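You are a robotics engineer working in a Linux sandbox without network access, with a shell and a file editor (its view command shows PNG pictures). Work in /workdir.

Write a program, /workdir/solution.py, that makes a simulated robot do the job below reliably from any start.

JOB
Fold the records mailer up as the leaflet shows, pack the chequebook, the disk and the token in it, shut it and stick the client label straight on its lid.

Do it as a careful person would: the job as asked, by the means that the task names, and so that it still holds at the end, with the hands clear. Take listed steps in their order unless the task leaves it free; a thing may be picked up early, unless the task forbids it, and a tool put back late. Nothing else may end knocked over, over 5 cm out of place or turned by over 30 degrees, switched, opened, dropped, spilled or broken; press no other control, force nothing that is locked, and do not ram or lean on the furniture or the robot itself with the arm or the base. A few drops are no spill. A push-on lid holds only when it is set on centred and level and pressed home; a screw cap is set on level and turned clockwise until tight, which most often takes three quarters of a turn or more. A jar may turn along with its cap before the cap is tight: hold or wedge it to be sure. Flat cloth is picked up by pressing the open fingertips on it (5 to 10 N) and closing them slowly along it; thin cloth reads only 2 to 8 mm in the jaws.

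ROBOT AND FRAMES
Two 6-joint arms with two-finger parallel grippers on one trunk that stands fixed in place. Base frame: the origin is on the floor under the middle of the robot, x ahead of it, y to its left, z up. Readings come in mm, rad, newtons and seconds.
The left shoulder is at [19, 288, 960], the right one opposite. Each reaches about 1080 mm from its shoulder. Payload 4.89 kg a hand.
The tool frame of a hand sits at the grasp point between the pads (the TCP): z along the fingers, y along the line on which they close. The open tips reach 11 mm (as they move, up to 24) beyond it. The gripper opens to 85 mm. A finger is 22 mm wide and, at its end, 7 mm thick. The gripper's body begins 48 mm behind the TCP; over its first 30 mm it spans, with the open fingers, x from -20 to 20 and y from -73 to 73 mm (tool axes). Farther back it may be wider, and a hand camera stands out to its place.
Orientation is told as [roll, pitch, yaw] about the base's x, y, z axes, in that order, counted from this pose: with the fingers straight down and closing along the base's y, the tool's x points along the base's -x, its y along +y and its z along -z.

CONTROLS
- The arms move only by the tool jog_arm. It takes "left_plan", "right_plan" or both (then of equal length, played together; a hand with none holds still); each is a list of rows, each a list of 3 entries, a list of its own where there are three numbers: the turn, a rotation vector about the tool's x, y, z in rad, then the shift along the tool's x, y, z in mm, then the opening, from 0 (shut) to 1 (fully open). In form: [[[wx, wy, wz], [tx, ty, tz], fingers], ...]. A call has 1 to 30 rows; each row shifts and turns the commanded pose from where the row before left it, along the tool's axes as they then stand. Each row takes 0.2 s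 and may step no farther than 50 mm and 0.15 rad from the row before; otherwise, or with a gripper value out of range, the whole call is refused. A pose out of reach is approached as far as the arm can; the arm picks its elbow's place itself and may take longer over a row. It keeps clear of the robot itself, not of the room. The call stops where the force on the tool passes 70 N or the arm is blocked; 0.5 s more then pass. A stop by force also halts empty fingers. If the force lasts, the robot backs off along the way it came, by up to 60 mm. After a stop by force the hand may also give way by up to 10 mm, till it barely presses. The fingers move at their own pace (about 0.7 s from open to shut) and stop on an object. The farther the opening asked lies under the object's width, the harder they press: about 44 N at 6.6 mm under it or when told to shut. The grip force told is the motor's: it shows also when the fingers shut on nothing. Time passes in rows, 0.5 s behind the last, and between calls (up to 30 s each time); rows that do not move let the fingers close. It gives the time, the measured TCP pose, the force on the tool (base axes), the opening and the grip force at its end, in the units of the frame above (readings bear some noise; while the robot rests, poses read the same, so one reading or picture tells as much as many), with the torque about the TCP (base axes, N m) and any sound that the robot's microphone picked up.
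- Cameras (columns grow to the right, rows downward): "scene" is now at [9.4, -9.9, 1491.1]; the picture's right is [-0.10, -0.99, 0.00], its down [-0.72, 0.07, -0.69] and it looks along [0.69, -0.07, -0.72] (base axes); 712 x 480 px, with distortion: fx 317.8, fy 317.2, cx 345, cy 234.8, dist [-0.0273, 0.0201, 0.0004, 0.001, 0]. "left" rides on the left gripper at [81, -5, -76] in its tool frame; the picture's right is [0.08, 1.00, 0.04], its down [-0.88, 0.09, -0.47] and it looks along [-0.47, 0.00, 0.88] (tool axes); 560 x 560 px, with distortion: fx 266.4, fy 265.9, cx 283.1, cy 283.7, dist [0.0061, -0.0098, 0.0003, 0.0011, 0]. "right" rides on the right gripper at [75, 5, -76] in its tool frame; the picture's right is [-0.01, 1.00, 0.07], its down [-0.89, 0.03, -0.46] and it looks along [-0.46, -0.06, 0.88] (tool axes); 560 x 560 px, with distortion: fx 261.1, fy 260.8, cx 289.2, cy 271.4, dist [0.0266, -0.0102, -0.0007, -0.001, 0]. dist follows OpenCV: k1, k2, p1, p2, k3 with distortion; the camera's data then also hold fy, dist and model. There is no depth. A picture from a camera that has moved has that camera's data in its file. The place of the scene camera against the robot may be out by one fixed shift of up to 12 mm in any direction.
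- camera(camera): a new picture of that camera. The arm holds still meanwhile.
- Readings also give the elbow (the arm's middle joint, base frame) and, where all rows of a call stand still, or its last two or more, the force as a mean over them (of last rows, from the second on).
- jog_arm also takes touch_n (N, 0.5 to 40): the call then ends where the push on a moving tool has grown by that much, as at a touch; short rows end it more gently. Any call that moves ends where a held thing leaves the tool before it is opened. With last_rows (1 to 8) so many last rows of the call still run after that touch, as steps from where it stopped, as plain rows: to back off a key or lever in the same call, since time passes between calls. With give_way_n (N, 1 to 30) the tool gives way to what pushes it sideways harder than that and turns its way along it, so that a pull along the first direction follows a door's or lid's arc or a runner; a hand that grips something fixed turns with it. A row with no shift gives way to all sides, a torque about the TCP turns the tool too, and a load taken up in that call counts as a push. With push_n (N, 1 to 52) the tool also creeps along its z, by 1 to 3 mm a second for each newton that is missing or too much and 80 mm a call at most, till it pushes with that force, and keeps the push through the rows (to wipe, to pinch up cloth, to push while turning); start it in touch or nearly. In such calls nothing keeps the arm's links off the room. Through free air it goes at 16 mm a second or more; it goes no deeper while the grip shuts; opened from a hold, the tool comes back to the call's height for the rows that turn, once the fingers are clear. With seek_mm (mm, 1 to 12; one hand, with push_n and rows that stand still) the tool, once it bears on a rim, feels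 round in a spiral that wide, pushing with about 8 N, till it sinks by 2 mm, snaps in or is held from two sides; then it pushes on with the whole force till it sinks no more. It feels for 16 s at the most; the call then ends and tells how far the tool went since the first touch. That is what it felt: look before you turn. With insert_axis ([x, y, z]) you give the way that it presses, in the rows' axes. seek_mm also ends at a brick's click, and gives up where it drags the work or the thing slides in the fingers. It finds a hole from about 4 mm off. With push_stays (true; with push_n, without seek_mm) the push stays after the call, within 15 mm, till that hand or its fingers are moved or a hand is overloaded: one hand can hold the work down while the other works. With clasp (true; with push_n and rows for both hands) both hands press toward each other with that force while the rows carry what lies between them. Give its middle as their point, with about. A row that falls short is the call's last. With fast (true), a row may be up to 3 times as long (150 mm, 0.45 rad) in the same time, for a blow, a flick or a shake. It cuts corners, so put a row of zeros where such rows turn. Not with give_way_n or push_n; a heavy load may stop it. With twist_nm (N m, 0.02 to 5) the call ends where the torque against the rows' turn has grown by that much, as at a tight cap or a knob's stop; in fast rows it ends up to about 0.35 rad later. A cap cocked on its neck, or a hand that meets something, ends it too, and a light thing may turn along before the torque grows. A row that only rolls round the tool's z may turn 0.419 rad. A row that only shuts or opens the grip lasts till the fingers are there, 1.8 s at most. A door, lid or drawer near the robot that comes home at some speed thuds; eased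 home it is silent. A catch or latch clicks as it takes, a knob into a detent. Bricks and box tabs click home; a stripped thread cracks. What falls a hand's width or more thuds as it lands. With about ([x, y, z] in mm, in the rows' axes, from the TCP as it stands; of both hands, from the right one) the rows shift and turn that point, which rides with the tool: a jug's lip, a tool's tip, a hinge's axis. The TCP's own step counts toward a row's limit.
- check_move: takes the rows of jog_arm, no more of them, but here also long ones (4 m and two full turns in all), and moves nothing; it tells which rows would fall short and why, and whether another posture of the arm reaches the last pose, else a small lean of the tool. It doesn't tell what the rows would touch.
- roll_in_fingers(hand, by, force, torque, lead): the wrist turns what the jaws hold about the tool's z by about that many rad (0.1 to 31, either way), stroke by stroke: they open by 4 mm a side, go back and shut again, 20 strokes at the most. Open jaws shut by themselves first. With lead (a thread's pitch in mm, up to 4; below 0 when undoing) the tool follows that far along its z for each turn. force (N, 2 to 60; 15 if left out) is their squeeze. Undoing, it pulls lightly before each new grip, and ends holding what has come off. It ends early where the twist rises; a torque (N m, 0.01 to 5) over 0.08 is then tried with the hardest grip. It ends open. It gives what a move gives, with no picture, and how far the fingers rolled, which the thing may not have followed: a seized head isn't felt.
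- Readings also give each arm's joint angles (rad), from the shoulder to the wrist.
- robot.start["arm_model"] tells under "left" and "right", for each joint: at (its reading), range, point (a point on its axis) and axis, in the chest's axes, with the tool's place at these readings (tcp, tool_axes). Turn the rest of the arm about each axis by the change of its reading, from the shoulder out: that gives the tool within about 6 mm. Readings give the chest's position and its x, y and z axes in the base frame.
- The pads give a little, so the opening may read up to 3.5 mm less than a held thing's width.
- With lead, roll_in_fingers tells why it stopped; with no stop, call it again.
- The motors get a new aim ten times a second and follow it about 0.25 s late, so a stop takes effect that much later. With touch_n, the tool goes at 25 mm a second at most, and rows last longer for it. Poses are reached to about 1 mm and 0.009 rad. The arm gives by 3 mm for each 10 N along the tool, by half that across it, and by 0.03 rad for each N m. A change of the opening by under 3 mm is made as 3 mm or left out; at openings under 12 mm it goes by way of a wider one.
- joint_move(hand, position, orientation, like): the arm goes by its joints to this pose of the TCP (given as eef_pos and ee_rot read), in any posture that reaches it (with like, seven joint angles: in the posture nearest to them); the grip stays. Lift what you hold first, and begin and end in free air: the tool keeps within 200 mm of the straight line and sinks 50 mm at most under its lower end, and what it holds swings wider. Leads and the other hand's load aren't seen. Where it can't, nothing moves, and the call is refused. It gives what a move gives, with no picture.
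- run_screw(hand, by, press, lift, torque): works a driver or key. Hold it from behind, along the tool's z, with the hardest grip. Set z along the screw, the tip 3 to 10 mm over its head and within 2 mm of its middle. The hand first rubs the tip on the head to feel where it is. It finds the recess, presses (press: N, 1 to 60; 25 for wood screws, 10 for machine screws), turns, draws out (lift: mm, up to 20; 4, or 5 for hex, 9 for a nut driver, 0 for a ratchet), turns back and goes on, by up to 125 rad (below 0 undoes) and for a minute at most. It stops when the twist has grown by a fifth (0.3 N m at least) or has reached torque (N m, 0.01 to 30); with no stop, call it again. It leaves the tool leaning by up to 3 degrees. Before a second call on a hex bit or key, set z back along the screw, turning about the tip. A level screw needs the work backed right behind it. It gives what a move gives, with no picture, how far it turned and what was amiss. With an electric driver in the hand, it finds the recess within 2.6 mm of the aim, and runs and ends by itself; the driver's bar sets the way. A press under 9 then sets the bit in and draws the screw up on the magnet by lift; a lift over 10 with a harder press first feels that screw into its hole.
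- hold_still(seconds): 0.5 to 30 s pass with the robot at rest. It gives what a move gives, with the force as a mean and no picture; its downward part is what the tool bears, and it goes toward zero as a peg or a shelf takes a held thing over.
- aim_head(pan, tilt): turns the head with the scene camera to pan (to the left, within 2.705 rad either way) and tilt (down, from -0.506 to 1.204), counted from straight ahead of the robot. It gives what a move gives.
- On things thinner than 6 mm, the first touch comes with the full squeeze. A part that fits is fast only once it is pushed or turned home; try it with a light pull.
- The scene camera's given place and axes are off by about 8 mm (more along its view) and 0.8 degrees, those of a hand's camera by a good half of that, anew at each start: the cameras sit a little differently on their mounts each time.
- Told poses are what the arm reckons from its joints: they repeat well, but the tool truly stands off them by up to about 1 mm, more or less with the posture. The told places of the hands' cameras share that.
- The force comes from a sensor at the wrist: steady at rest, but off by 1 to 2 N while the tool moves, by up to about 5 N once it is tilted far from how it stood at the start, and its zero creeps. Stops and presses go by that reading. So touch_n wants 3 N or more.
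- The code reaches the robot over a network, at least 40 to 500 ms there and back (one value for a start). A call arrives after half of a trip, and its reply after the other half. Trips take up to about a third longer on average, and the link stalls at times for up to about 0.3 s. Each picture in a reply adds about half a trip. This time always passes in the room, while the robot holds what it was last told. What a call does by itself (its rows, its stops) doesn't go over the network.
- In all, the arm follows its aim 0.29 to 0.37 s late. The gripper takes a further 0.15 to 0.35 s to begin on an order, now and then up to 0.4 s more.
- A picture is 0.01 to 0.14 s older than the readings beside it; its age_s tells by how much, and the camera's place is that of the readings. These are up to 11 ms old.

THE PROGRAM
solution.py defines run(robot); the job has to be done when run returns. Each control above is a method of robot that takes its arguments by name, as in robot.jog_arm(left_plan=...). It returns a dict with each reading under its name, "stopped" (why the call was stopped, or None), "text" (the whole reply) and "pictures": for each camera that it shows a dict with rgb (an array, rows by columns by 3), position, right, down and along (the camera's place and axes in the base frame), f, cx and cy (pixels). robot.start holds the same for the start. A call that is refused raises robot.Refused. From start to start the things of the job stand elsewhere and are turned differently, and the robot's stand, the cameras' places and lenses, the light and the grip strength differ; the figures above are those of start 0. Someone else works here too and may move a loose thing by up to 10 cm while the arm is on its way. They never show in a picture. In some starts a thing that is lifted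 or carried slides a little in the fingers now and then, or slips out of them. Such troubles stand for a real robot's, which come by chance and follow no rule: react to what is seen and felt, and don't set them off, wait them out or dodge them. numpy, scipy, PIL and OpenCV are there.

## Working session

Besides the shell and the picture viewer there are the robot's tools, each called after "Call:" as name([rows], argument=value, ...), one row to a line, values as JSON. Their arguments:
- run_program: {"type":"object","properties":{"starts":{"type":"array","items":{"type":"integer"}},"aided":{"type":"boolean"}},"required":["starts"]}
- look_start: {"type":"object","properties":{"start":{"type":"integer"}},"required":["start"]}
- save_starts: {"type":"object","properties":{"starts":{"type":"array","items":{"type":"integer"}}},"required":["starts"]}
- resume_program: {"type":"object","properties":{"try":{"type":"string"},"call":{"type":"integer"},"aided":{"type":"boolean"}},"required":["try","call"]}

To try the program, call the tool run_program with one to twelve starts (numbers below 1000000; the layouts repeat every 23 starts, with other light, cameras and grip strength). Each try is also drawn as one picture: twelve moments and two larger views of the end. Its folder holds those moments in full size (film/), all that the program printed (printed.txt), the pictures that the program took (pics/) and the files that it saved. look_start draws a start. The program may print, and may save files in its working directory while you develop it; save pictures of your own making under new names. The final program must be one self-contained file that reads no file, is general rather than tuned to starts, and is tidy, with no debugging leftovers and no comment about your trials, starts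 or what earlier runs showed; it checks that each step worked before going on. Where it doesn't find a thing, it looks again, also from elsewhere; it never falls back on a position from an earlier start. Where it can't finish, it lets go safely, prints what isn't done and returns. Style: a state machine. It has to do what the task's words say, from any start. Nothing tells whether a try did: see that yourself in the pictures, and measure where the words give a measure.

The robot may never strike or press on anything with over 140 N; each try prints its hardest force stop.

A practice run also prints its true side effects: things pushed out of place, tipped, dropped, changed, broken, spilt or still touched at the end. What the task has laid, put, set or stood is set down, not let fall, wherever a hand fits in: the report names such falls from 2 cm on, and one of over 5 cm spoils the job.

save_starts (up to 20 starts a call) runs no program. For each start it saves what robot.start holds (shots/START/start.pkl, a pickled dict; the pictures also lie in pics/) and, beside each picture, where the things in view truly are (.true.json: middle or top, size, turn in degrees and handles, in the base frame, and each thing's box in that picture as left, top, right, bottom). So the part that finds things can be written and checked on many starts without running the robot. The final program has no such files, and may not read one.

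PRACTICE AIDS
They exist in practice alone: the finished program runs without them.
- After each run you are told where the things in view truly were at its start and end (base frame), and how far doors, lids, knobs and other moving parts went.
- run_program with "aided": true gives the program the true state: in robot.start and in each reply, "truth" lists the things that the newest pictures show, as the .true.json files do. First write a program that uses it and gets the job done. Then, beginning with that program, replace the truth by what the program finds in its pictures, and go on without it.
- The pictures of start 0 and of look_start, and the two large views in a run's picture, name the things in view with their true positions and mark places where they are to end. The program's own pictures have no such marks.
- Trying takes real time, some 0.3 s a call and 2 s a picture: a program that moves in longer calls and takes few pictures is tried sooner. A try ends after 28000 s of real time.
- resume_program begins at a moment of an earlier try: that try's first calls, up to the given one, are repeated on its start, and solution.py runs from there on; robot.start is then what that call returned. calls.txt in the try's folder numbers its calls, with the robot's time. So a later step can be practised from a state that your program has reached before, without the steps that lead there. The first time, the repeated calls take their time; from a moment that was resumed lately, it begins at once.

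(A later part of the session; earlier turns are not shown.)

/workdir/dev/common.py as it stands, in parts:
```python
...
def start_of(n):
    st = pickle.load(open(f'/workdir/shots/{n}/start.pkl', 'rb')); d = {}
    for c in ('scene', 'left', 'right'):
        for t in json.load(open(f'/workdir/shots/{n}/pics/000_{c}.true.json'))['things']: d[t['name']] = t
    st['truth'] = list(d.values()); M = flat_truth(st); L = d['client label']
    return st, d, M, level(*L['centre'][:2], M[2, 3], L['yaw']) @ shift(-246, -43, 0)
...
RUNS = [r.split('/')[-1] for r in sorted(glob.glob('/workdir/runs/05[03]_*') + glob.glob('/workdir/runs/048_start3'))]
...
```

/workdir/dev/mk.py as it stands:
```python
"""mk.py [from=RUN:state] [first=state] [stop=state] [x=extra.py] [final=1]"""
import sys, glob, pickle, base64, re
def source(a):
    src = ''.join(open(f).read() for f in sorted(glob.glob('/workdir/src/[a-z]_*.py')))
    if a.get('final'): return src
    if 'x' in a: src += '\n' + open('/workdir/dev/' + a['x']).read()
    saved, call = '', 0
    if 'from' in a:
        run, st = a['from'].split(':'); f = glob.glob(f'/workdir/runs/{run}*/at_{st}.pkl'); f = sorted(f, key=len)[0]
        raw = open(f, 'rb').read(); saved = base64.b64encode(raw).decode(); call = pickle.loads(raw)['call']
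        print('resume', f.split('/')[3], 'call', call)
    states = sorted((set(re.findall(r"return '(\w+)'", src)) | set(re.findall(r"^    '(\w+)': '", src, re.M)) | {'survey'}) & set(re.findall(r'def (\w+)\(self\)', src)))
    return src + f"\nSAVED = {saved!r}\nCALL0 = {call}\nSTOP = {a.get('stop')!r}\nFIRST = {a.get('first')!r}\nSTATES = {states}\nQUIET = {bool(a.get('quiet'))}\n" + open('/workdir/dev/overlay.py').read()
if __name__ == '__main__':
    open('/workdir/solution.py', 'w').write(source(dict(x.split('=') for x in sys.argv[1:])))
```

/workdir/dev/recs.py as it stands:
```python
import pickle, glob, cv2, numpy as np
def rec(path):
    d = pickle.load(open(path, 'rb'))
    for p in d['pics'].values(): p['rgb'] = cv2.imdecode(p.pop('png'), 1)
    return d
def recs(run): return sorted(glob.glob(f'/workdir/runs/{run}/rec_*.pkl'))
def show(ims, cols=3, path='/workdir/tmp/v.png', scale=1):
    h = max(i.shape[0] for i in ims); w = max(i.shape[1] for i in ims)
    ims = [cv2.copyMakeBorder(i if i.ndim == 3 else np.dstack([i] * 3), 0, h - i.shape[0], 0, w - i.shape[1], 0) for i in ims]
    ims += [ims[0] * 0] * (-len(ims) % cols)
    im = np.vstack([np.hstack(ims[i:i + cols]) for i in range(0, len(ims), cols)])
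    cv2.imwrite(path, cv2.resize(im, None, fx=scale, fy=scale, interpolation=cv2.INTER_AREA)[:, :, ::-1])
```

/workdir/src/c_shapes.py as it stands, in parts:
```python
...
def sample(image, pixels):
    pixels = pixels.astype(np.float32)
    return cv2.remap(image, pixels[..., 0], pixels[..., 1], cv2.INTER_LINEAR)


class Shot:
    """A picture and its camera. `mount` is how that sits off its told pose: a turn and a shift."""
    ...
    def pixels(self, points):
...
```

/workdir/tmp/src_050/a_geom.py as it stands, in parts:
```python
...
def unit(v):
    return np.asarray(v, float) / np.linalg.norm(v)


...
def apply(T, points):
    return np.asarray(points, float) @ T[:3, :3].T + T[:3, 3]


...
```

View /workdir/tmp/v.png

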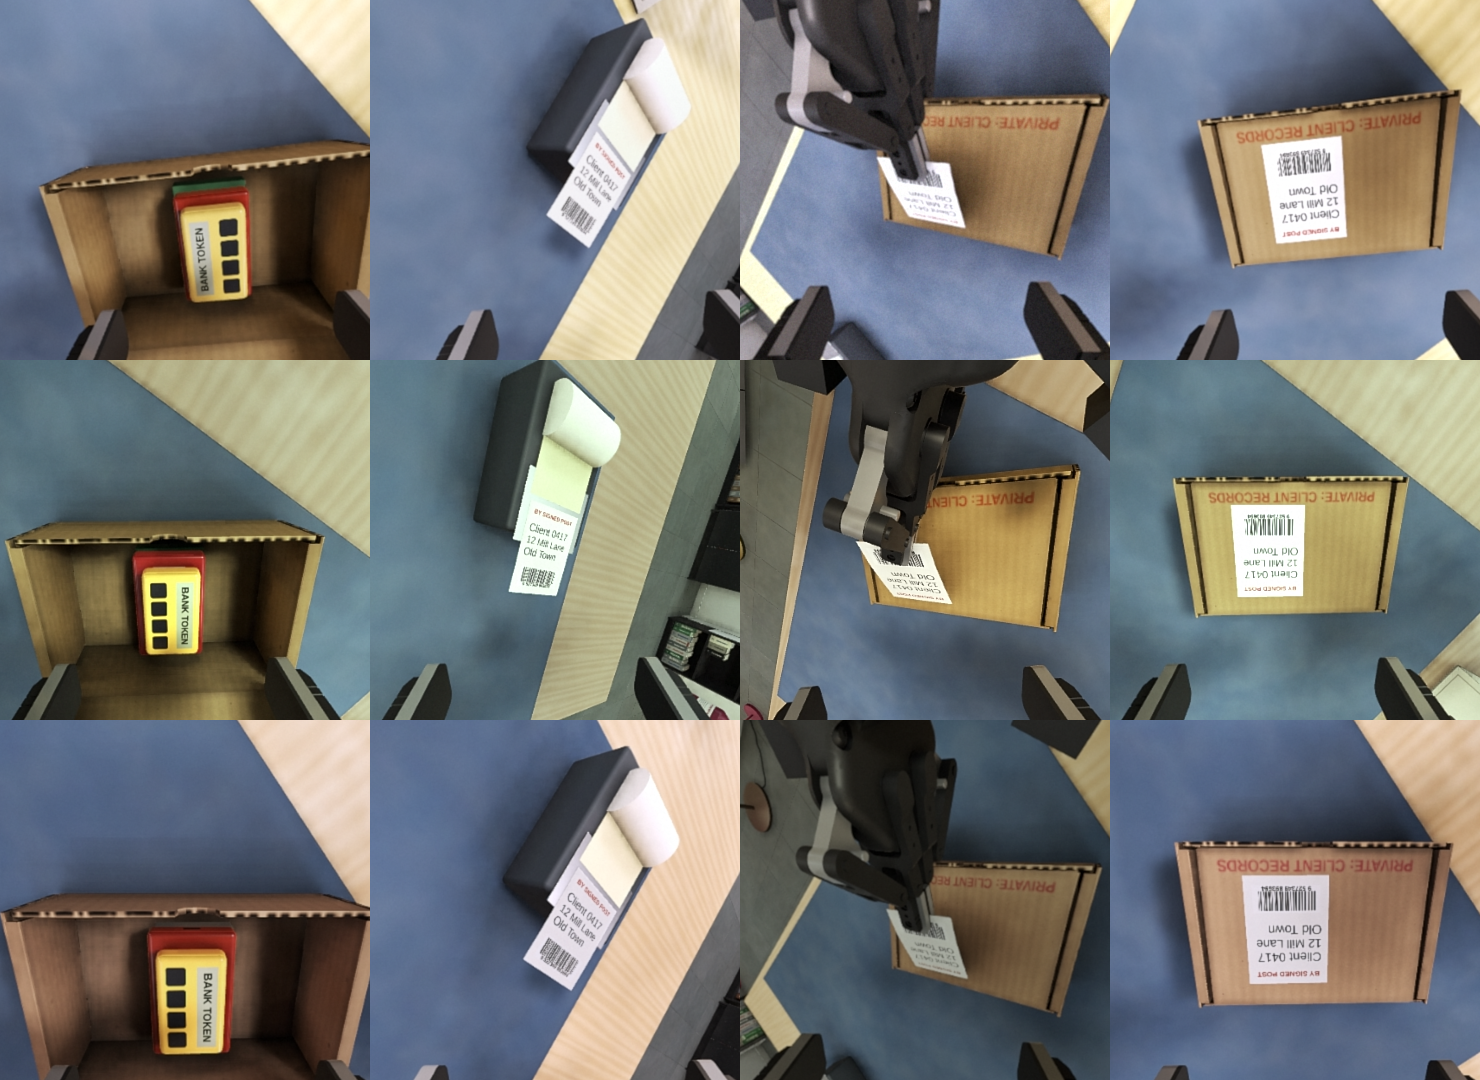

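```bash
cd /workdir && cat > tmp/t.py <<'E'
exec(open('dev/common.py').read())
ims=[]
for run in RUNS[4:16]:
    st,d,M,pad=start_of(int(run.split('start')[1]))
    for f in recs(run):
        r=pickle.load(open(f,'rb'))
        if r['tag']=='mailer' and r['where'][-1]=='raise_back_wall':
            s=Shot('right',rec(f)['pics']['right'],np.zeros(6)); s.rgb=rec(f)['pics']['right']['rgb']
            a,b=np.meshgrid(np.arange(-260,240,1.3),np.arange(330,-30,-1.3))
            P=a[...,None]*X+b[...,None]*unit([0,145,280])+(0,275,0)
            ims.append(sample(s.rgb,s.pixels(apply(pad,P)))); break
show(ims,4)
E
python3 tmp/t.py
```

```text
(no output)
```

View /workdir/tmp/v.png

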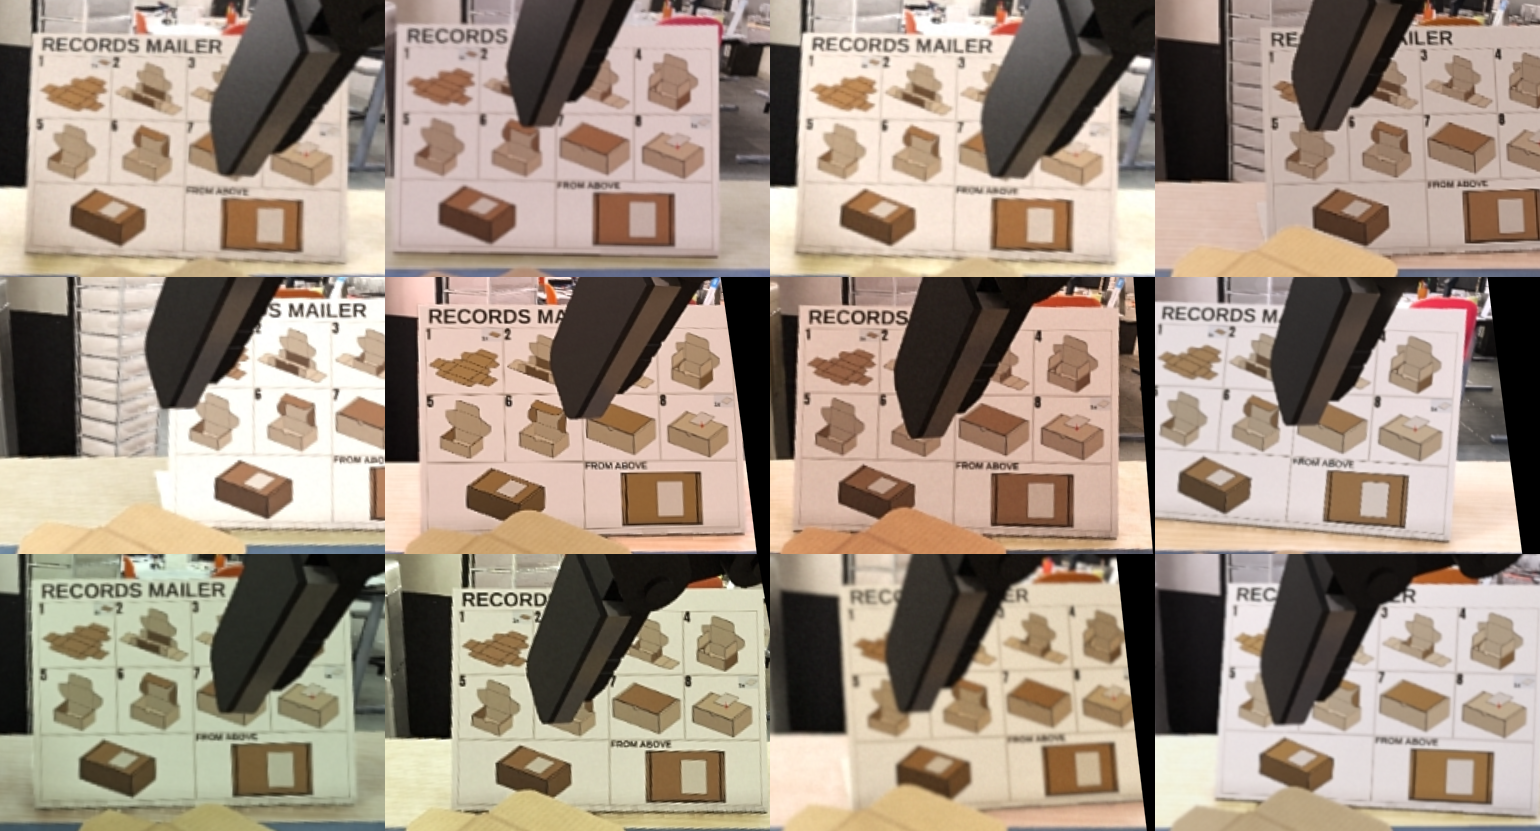

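```bash
cd /workdir && ls && wc -l src/*.py dev/*.py && cat src/a_geom.py src/b_arms.py
```

```text
dev
pics
runs
shots
solution.py
src
start0
tmp
  101 src/a_geom.py
  108 src/b_arms.py
  230 src/c_shapes.py
   23 src/d_eyes.py
  469 src/e_job.py
   23 dev/aided_eyes.py
   30 dev/common.py
   71 dev/dry.py
    6 dev/dry_stubs.py
   28 dev/e1.py
   17 dev/e10.py
   36 dev/e2.py
   21 dev/e3.py
   17 dev/e4.py
   19 dev/e5.py
   39 dev/e6.py
   25 dev/e7.py
   21 dev/e8.py
   34 dev/e9.py
   50 dev/ev_mailer.py
   28 dev/kin.py
   32 dev/layouts.py
   91 dev/lib0.py
  108 dev/lib1.py
   15 dev/mk.py
   84 dev/overlay.py
   12 dev/recs.py
   13 dev/sheet.py
   18 dev/vis0.py
   12 dev/x1.py
   81 dev/x_rec.py
 1862 total
"""Fold the records mailer, pack it, shut it and label it."""
import re

import cv2
import numpy as np
from scipy.optimize import least_squares
from scipy.spatial.transform import Rotation

HANDS = ('left', 'right')
SIDE = {'left': -1, 'right': 1}
OTHER = {'left': 'right', 'right': 'left'}
X, Y, Z = np.eye(3)
inv = np.linalg.inv


class Trouble(Exception):
    """A step has not worked."""


# ---------------------------------------------------------------- geometry (mm, degrees)

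def sin(a):
    return np.sin(np.radians(a))


def cos(a):
    return np.cos(np.radians(a))


def unit(v):
    return np.asarray(v, float) / np.linalg.norm(v)


def pose(R, p):
    T = np.eye(4)
    T[:3, :3], T[:3, 3] = R, p
    return T


def shift(x, y, z):
    return pose(np.eye(3), (x, y, z))


def turn(axis, angle, about=(0, 0, 0)):
    R = Rotation.from_rotvec(unit(axis) * np.radians(angle)).as_matrix()
    return pose(R, np.asarray(about) - R @ about)


def level(x, y, z, yaw):
    return shift(x, y, z) @ turn(Z, yaw)


def yaw_of(T):
    return np.degrees(np.arctan2(T[1, 0], T[0, 0]))


def wrap(a, period=360):
    return (a + period / 2) % period - period / 2


def apply(T, points):
    return np.asarray(points, float) @ T[:3, :3].T + T[:3, 3]


def twist(A, B):
    return Rotation.from_matrix(A[:3, :3].T @ B[:3, :3]).as_rotvec()


def blend(A, B, s):
    R = A[:3, :3] @ Rotation.from_rotvec(twist(A, B) * s).as_matrix()
    return pose(R, A[:3, 3] + s * (B[:3, 3] - A[:3, 3]))


def apart(A, B):
    """Distance in mm and angle in rad between two poses."""
    return np.linalg.norm(A[:3, 3] - B[:3, 3]), np.linalg.norm(twist(A, B))


def tip_reach(gap):
    """How far the fingertips stand beyond the TCP at this opening."""
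    return 23.8 - 0.9425 * (56.96 - np.sqrt(57.15 ** 2 - (gap / 2 - 4.93) ** 2))


def tool(point, lean=(0, 0), camera=-X, gap=0, at=(0, 0)):
    """TCP pose that puts the place `at` of the fingertips' end on `point`.

    The wrist leans by `lean` toward +x and +y; the hand's camera faces `camera`.
    """
    z = -unit([*np.tan(np.radians(lean)), 1])
    x = unit(camera - z * (np.asarray(camera) @ z))
    R = np.column_stack([x, np.cross(z, x), z])
    return pose(R, np.asarray(point, float) - R @ (*at, tip_reach(gap)))


def touching(point, normal, lean, camera):
    """TCP pose in which the shut fingertips touch a face with this outward normal."""
    R = tool(point, lean, camera)[:3, :3]
    stand_off = np.abs(normal @ R[:, :2]) @ (11, 7)
    return tool(np.asarray(point) + normal * stand_off, lean, camera)


# ---------------------------------------------------------------- the arms

ARM_STIFFNESS = 2.5        # N for each mm that a hand is held off its aim
WRIST = (0, 0, -242)       # in the tool's frame
WRIST_REACH = 860          # from the arm's base, at desk height


class Arms:
    """Moves the hands through poses given in the base frame."""

    def __init__(self, robot):
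        self.robot = robot
        self.reply = robot.start
        self.gap = {h: min(85.0, robot.start[h + '_finger_gap']) for h in HANDS}
        self.aim = {h: self.pose(h) for h in HANDS}
        self.pressing, self.carrying = set(), set()
        self.clicks = 0
        model, chest = robot.start['arm_model'], robot.start['chest position']
        self.base = {h: np.add(model[h]['point'][0], chest)[:2] for h in HANDS}

    def pose(self, hand):
        R = Rotation.from_euler('xyz', self.reply[hand + '_ee_rot']).as_matrix()
        return pose(R @ np.diag([-1.0, 1.0, -1.0]), self.reply[hand + '_eef_pos'])

    def force(self, hand):
        return np.array(self.reply[hand + '_contact_force'])

    def moment(self, hand):
        return np.array(self.reply[hand + '_moment'])

    def opening(self, hand):
        return self.reply[hand + '_finger_gap']

    def stroke(self, hand, way, step=20, rad=0.14, rest=0, **options):
        """Go on from the last aim through `way`: poses, and openings for the rows after them."""
        self.pressing.discard(hand)
        rows, last = [], self.aim[hand]
        for goal in way:
            if np.ndim(goal) == 0:
                self.gap[hand] = float(goal)
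                continue
            n = max(1, int(np.ceil(max(np.divide(apart(last, goal), (step, rad))))))
            rows += [(blend(last, goal, (i + 1) / n), self.gap[hand]) for i in range(n)]
            last = goal
        rows += [(last, self.gap[hand])] * rest
        while rows:
            plan = []
            for goal, gap in rows[:30]:
                move = inv(self.aim[hand]) @ goal
                plan.append([twist(self.aim[hand], goal).round(6).tolist(), move[:3, 3].round(4).tolist(), gap / 85])
                self.aim[hand] = goal
            self.reply = self.robot.jog_arm(**{hand + '_plan': plan}, **options)
            stop = self.reply['stopped']
            self.clicks += ''.join(re.findall('heard:.*', self.reply['text'])).count('click')
            self.aim[OTHER[hand]] = self.pose(OTHER[hand])
            if stop or 'push_n' in options:
                self.aim[hand] = self.pose(hand)
            if not stop:
                rows = rows[30:]
            elif 'left the tool' in stop and hand not in self.carrying:
                left_over = [w for goal, gap in rows[int(re.search(r'row (\d+)', stop)[1]) - 1:] for w in (gap, goal)]
                return self.stroke(hand, left_over, 49, 0.149, **options)
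            elif 'left the tool' in stop:
                self.carrying.discard(hand)
                raise Trouble(f'the {hand} hand lost what it held')
            elif 'touch_n' in options:
                return True
            else:
                raise Trouble(stop)
        return False

    def travel(self, hand, way, step=45):
        """Move through free air."""
        if hand in self.pressing:
            self.nudge(hand, 22 * Z)
        self.aim[hand] = self.pose(hand)
        before, goal = [self.aim[hand], *(w for w in way if np.ndim(w))][-2:]
        length = apart(before, goal)[0]
        easing = [blend(goal, before, d / length) for d in (40, 18, 6) if d < length]
        self.stroke(hand, way[:-1] + easing + [goal], step)
        if apart(self.aim[hand], self.pose(hand))[0] > 2:
            goal, self.aim[hand] = self.aim[hand], self.pose(hand)
            self.stroke(hand, [goal], step)
        if apart(self.aim[hand], self.pose(hand))[0] > 8:
            raise Trouble(f'the {hand} hand fell short of its place')

    def nudge(self, hand, by, **options):
        return self.stroke(hand, [shift(*by) @ self.aim[hand]], **options)

    def grip(self, hand, gap):
        self.stroke(hand, [gap], rest=2)
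        return self.opening(hand)

    def feel_down(self, hand, depth, force=3.5):
        """Lower the hand till it touches; tells whether it did."""
        return self.nudge(hand, -depth * Z, step=3, touch_n=force)

    def press(self, hand, force):
        """Press straight down from just over a surface, till this hand is moved again."""
        options = dict(push_n=force, insert_axis=(-self.aim[hand][2, :3]).tolist(), push_stays=True)
        unloaded = self.force(hand)
        self.stroke(hand, [], rest=8, **options)
        drag = (self.force(hand) - unloaded) * (1, 1, 0)
        if np.linalg.norm(drag) > 3:
            self.nudge(hand, drag / ARM_STIFFNESS, step=2, rest=3, **options)
        self.pressing.add(hand)
```

```bash
cd /workdir && cat src/c_shapes.py src/d_eyes.py
```

```text
# ---------------------------------------------------------------- shapes, as sets of flat slabs

def rectangle(x0, x1, y0, y1):
    return np.array([(x0, y0), (x1, y0), (x1, y1), (x0, y1)], float)


def centred(length, width):
    return rectangle(-length / 2, length / 2, -width / 2, width / 2)


def slab(outline, bottom, top):
    """The lower and the upper corner for each point of a convex outline."""
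    return np.array([[(x, y, bottom), (x, y, top)] for x, y in outline], float)


def blank_panels():
    """name: (parent, way from the hinge to the panel, the hinge's distance that way, slab).

    The mailer's frame lies under the middle of its base, with x to the right and y toward the lid.
    """
    flap = [(75, 242.8), (75, 281), (72.3, 292.5), (63.5, 301.3), (51.5, 304.4)]
    panels = {'base': (None, Y, 0, centred(181.6, 118)),
              'front wall': ('base', -Y, 59, rectangle(-87.5, 87.5, -126.8, -59)),
              'back wall': ('base', Y, 59, rectangle(-87.5, 87.5, 59, 128)),
              'lid': ('back wall', Y, 128, rectangle(-79.3, 79.3, 128, 242.8)),
              'tuck flap': ('lid', Y, 242.8, flap + [(-x, y) for x, y in flap[::-1]])}
    ear = np.array([(87.5, 62), (141.5, 62), (141.5, 110), (116, 123.7), (87.5, 125.5)])
    wing = np.array([(79.3, 129), (99, 135.7), (116.5, 148), (139, 178.5), (139, 214.5), (79.3, 235.4)])
    for side, s in SIDE.items():
        for name, parent, hinge, outline in (
                ('front ear', 'front wall', 87.5, ear * (1, -1)), ('back ear', 'back wall', 87.5, ear),
                ('wing', 'lid', 79.3, wing), ('outer wall', 'base', 90.8, rectangle(90.8, 160, -60, 60)),
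                ('wall top', side + ' outer wall', 160, rectangle(160, 167.3, -56, 56)),
                ('inner wall', side + ' wall top', 167.3, [(167.3, -56), (233.3, -53), (233.3, 53), (167.3, 56)])):
            panels[f'{side} {name}'] = (parent, s * X, hinge, np.multiply(outline, (s, 1)))
    return {name: (*link, slab(outline, 0, 3)) for name, (*link, outline) in panels.items()}


PANELS = blank_panels()
CREASES = list(PANELS)[1:]
PAD_SIZE = (740, 470)
PAD_THICKNESS = 4
LABEL_SIZE = (60, 80)


def place_of(values):
    return level(values['x'], values['y'], values['z'], values['yaw'])


def values_of(place):
    return dict(zip('xyz', place[:3, 3]), yaw=yaw_of(place))


def mailer_shape(values):
    frames = {None: place_of(values)}
    for name, (parent, way, hinge, _) in PANELS.items():
        fold = values.get(name, 0)
        frames[name] = frames[parent] @ turn((way[1], -way[0], 0), fold, way * hinge + 1.5 * Z) if fold else frames[parent]
    return [apply(frames[name], panel[3]) for name, panel in PANELS.items()]


def pad_shape(values):
    return [apply(place_of(values), slab(centred(*PAD_SIZE), -PAD_THICKNESS, 0))]


def item_shape(values):
    return [apply(place_of(values), slab(centred(values['length'], values['width']), 0, values['height']))]


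# ---------------------------------------------------------------- pictures, and shapes fitted to them

def ramp(x, zero, one):
    return np.clip((x - zero) / (one - zero), 0, 1)


def normalised(vectors):
    return vectors / (np.linalg.norm(vectors, axis=-1, keepdims=True) + 1e-9)


def sample(image, pixels):
    pixels = pixels.astype(np.float32)
    return cv2.remap(image, pixels[..., 0], pixels[..., 1], cv2.INTER_LINEAR)


class Shot:
    """A picture and its camera. `mount` is how that sits off its told pose: a turn and a shift."""

    def __init__(self, camera, picture, mount):
        self.camera, self.mount = camera, mount
        axes = np.column_stack([picture[axis] for axis in ('right', 'down', 'along')])
        self.told = pose(Rotation.from_matrix(axes).as_matrix(), picture['position'])
        self.focus = (picture['f'], picture.get('fy', picture['f']))
        self.centre, self.distortion = (picture['cx'], picture['cy']), picture.get('dist', (0,) * 5)
        self.rgb = cv2.GaussianBlur(np.asarray(picture['rgb'], np.float32), (0, 0), 0.7)
        self.size = np.array(self.rgb.shape[1::-1])
        logs = np.log(self.rgb + 10)
        self.light, self.tint = logs[..., 1], logs[..., :2] - logs[..., 1:]

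    def eye(self):
        return self.told @ pose(Rotation.from_rotvec(np.radians(self.mount[:3])).as_matrix(), self.mount[3:])

    def pixels(self, points):
        seen = apply(inv(self.eye()), points)
        flat = seen[..., :2] / np.maximum(seen[..., 2:], 5)
        near = flat / np.maximum(1, np.linalg.norm(flat, axis=-1, keepdims=True) / 1.6)
        k1, k2, p1, p2, k3 = self.distortion
        r2 = (near ** 2).sum(-1, keepdims=True)
        bent = flat * (1 + r2 * (k1 + r2 * (k2 + r2 * k3))) + 2 * near * (near @ (p2, p1))[..., None] + r2 * (p2, p1)
        return bent * self.focus + self.centre

    def shows(self, pixels, margin=0):
        return ((pixels > margin) & (pixels < self.size - 1 - margin)).all(-1)

    def mask(self, slabs, grow=0):
        """The pixels that the slabs cover."""
        mask = np.zeros(self.light.shape, np.uint8)
        corners = np.round(8 * self.pixels(np.concatenate(slabs))).astype(np.int32)
        for part in np.split(corners, np.cumsum([len(s) for s in slabs])[:-1]):
            cv2.fillConvexPoly(mask, cv2.convexHull(part.reshape(-1, 2)), 1, shift=3)
        if grow:
            mask = (cv2.dilate if grow > 0 else cv2.erode)(mask, np.ones((2 * abs(grow) + 1,) * 2, np.uint8))
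        return mask.view(bool)

    def contour(self, slabs, spacing=5):
        """Points on the slabs' silhouette, as weights of their corners, and the outward normals in the picture."""
        eye = self.eye()[:3, 3]
        starts = np.cumsum([0] + [len(s) for s in slabs])
        after = np.concatenate([np.roll(np.arange(a, b), -1) for a, b in zip(starts, starts[1:])])
        corners = np.concatenate(slabs) - eye
        middles = np.concatenate([np.broadcast_to(s.mean(0), s.shape) for s in slabs]) - eye
        planes = normalised(np.cross(corners, corners[after]))
        planes *= -np.sign((planes * middles).sum(-1, keepdims=True))
        outer = ((planes[:, 0] * corners[:, 1]).sum(-1) > 0).astype(int)
        if FACING[0]:
            outer = (((corners[:, 1] - corners[:, 0]) * middles[:, 0]).sum(-1) < 0).astype(int)
        counts = (np.linalg.norm(corners[after, 0] - corners[:, 0], axis=1) / spacing).astype(int)
        edge = np.repeat(np.arange(len(corners)), counts)
        along = np.concatenate([(np.arange(n) + 0.5) / max(n, 1) for n in counts])
        weights = np.zeros((len(edge), len(corners), 2))
        weights[np.arange(len(edge)), edge, outer[edge]] = 1 - along
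        weights[np.arange(len(edge)), after[edge], outer[edge]] = along
        weights = weights.reshape(len(edge), -1)
        points = weights @ corners.reshape(-1, 3)
        beside = points + planes[edge, outer[edge]] * (3.2 + 0.004 * np.linalg.norm(points, axis=1, keepdims=True))
        covered = (np.maximum.reduceat(planes @ beside.T, starts[:-1]) < 0).any((0, 1))
        pixels = self.pixels(points + eye)
        keep = ~covered & self.shows(pixels, 4)
        return weights[keep], normalised(self.pixels(beside + eye) - pixels)[keep]

    def edges(self, pixels, normals, likeness, reach):
        """How far along each normal the thing's colour ends, and how clear that is (0 to 1)."""
        steps = np.arange(-reach - 2, reach + 2.1, 0.5)
        line = np.clip(pixels[:, None] + steps[:, None] * normals[:, None], 0, self.size - 1)
        colour, like = sample(self.rgb, line), sample(likeness, line)
        drop = np.maximum(0, like[:, :-8] - like[:, 8:])
        slope = np.linalg.norm(colour[:, 2:-6] - colour[:, 6:-2], axis=-1)
        steps = steps[4:-4]
        best = (drop * np.sqrt(slope) * np.exp(-(steps / reach) ** 2)).argmax(1)
        peak = slope ** 4 * (np.abs(steps - steps[best, None]) < 1.6) + 1e-9
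        rows = np.arange(len(best))
        return peak @ steps / peak.sum(1), ramp(drop[rows, best], 0.15, 0.6) * ramp(slope[rows, best], 3, 15)


FACING = [0]
MOUNT_SPREAD = {'scene': (0.7, 0.7, 0.7, 10, 10, 14), **{hand: (0.4, 0.4, 0.4, 3, 3, 4) for hand in HANDS}}


class Fit:
    """Lays a shape over some shots. `likeness` tells for each pixel how well its colour suits the thing."""

    def __init__(self, shape, guess, spread, shots, likeness):
        self.shape, self.guess, self.spread = shape, guess, spread
        self.values = dict(guess)
        self.views = [(shot, likeness(shot).astype(np.float32)) for shot in shots]
        self.match = 0

    def cover(self, values):
        slabs = self.shape(values)
        return sum((like[shot.mask(slabs)] - 0.5).sum() for shot, like in self.views)

    def choose(self, changes):
        """Take the change of the values that covers the thing's colour best."""
        self.values = max([self.values] + [{**self.values, **change} for change in changes], key=self.cover)

    def slide(self, steps):
        for step in steps:
            for name, size in (('x', step), ('y', step), ('yaw', step / 2)):
                self.choose({name: self.values[name] + k * size} for k in (-2, -1, 1, 2))

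    def refine(self, reaches, calibrate=()):
        """Draw the silhouette onto the edges within each of `reaches` (pixels) in turn.

        The mounts of the cameras in `calibrate` are adjusted too.
        """
        names = list(self.spread)
        mounts = {shot.camera: shot.mount for shot, _ in self.views if shot.camera in calibrate}
        spread = np.concatenate([list(self.spread.values()), *(MOUNT_SPREAD[camera] for camera in mounts)])
        for reach in reaches:
            slabs = self.shape(self.values)
            variants = [slabs] + [self.shape({**self.values, name: self.values[name] + 0.01}) for name in names]
            corners = np.array([np.concatenate(variant).reshape(-1, 3) for variant in variants])
            terms = [self.terms(shot, like, slabs, corners, reach, mounts) for shot, like in self.views]
            slopes, gaps, clear = (np.concatenate(part) for part in zip(*terms))
            off = np.concatenate([[self.values[name] - self.guess[name] for name in names], *mounts.values()])
            step = np.zeros(len(spread))
            for scale in (reach, reach / 2, reach / 4, reach / 4):
                weighted = slopes.T * clear / (1 + ((gaps - slopes @ step) / scale) ** 2) ** 2 / (1.5 * reach)
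                step = np.linalg.solve(weighted @ slopes + np.diag(spread ** -2.0), weighted @ gaps - off / spread ** 2)
            self.values.update({name: self.values[name] + change for name, change in zip(names, step)})
            for mount, change in zip(mounts.values(), step[len(names):].reshape(-1, 6)):
                mount += change
            self.match = ((clear > 0.3) & (np.abs(gaps - slopes @ step) < 1.5)).sum() / max(len(gaps), 20)
        return self.values

    @staticmethod
    def terms(shot, like, slabs, corners, reach, mounts):
        """For each point of the silhouette: how it moves with each unknown, the gap to its edge, and its weight."""
        weights, normals = shot.contour(slabs)
        if not len(weights):
            return np.zeros((0, len(corners) - 1 + 6 * len(mounts))), [], []
        points = weights @ corners
        pixels, *moved = shot.pixels(points)
        for mount in mounts.values():
            for nudge in np.eye(6) * 0.01:
                mount += nudge
                moved.append(shot.pixels(points[0]))
                mount -= nudge
        return (((moved - pixels) * normals).sum(-1).T / 0.01, *shot.edges(pixels, normals, like, reach))

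class Eyes:
    def __init__(self, robot, arms):
        self.robot, self.arms = robot, arms
    def get(self, name):
        for c in (None, 'scene', 'right', 'left'):
            r = self.robot.camera(camera=c) if c else self.arms.reply
            if name in truth(r): return truth(r)[name]
        raise Trouble('not seen ' + name)
    def survey(self):
        L = self.get('client label'); M = flat_truth(self.robot.start)
        return level(*L['centre'][:2], M[2, 3], L['yaw']) @ shift(-246, -43, 0), M
    def item(self, name):
        t = self.get(name)
        return level(*t['centre'][:2], t['centre'][2] - t['size'][2] / 2, t['yaw']), t['size']
    def label(self):
        t = truth(self.robot.start).get('client label') or self.get('client label')
        return level(*t['centre'], t['yaw'])
    def mailer(self, box):
        m = self.get('records mailer')
        if np.linalg.norm(m['centre'][:2] - box[:2, 3]) < 1.2 and abs(m['yaw'] - yaw_of(box)) < 0.8: return box
        return level(*m['centre'][:2], box[2, 3], m['yaw'])
```

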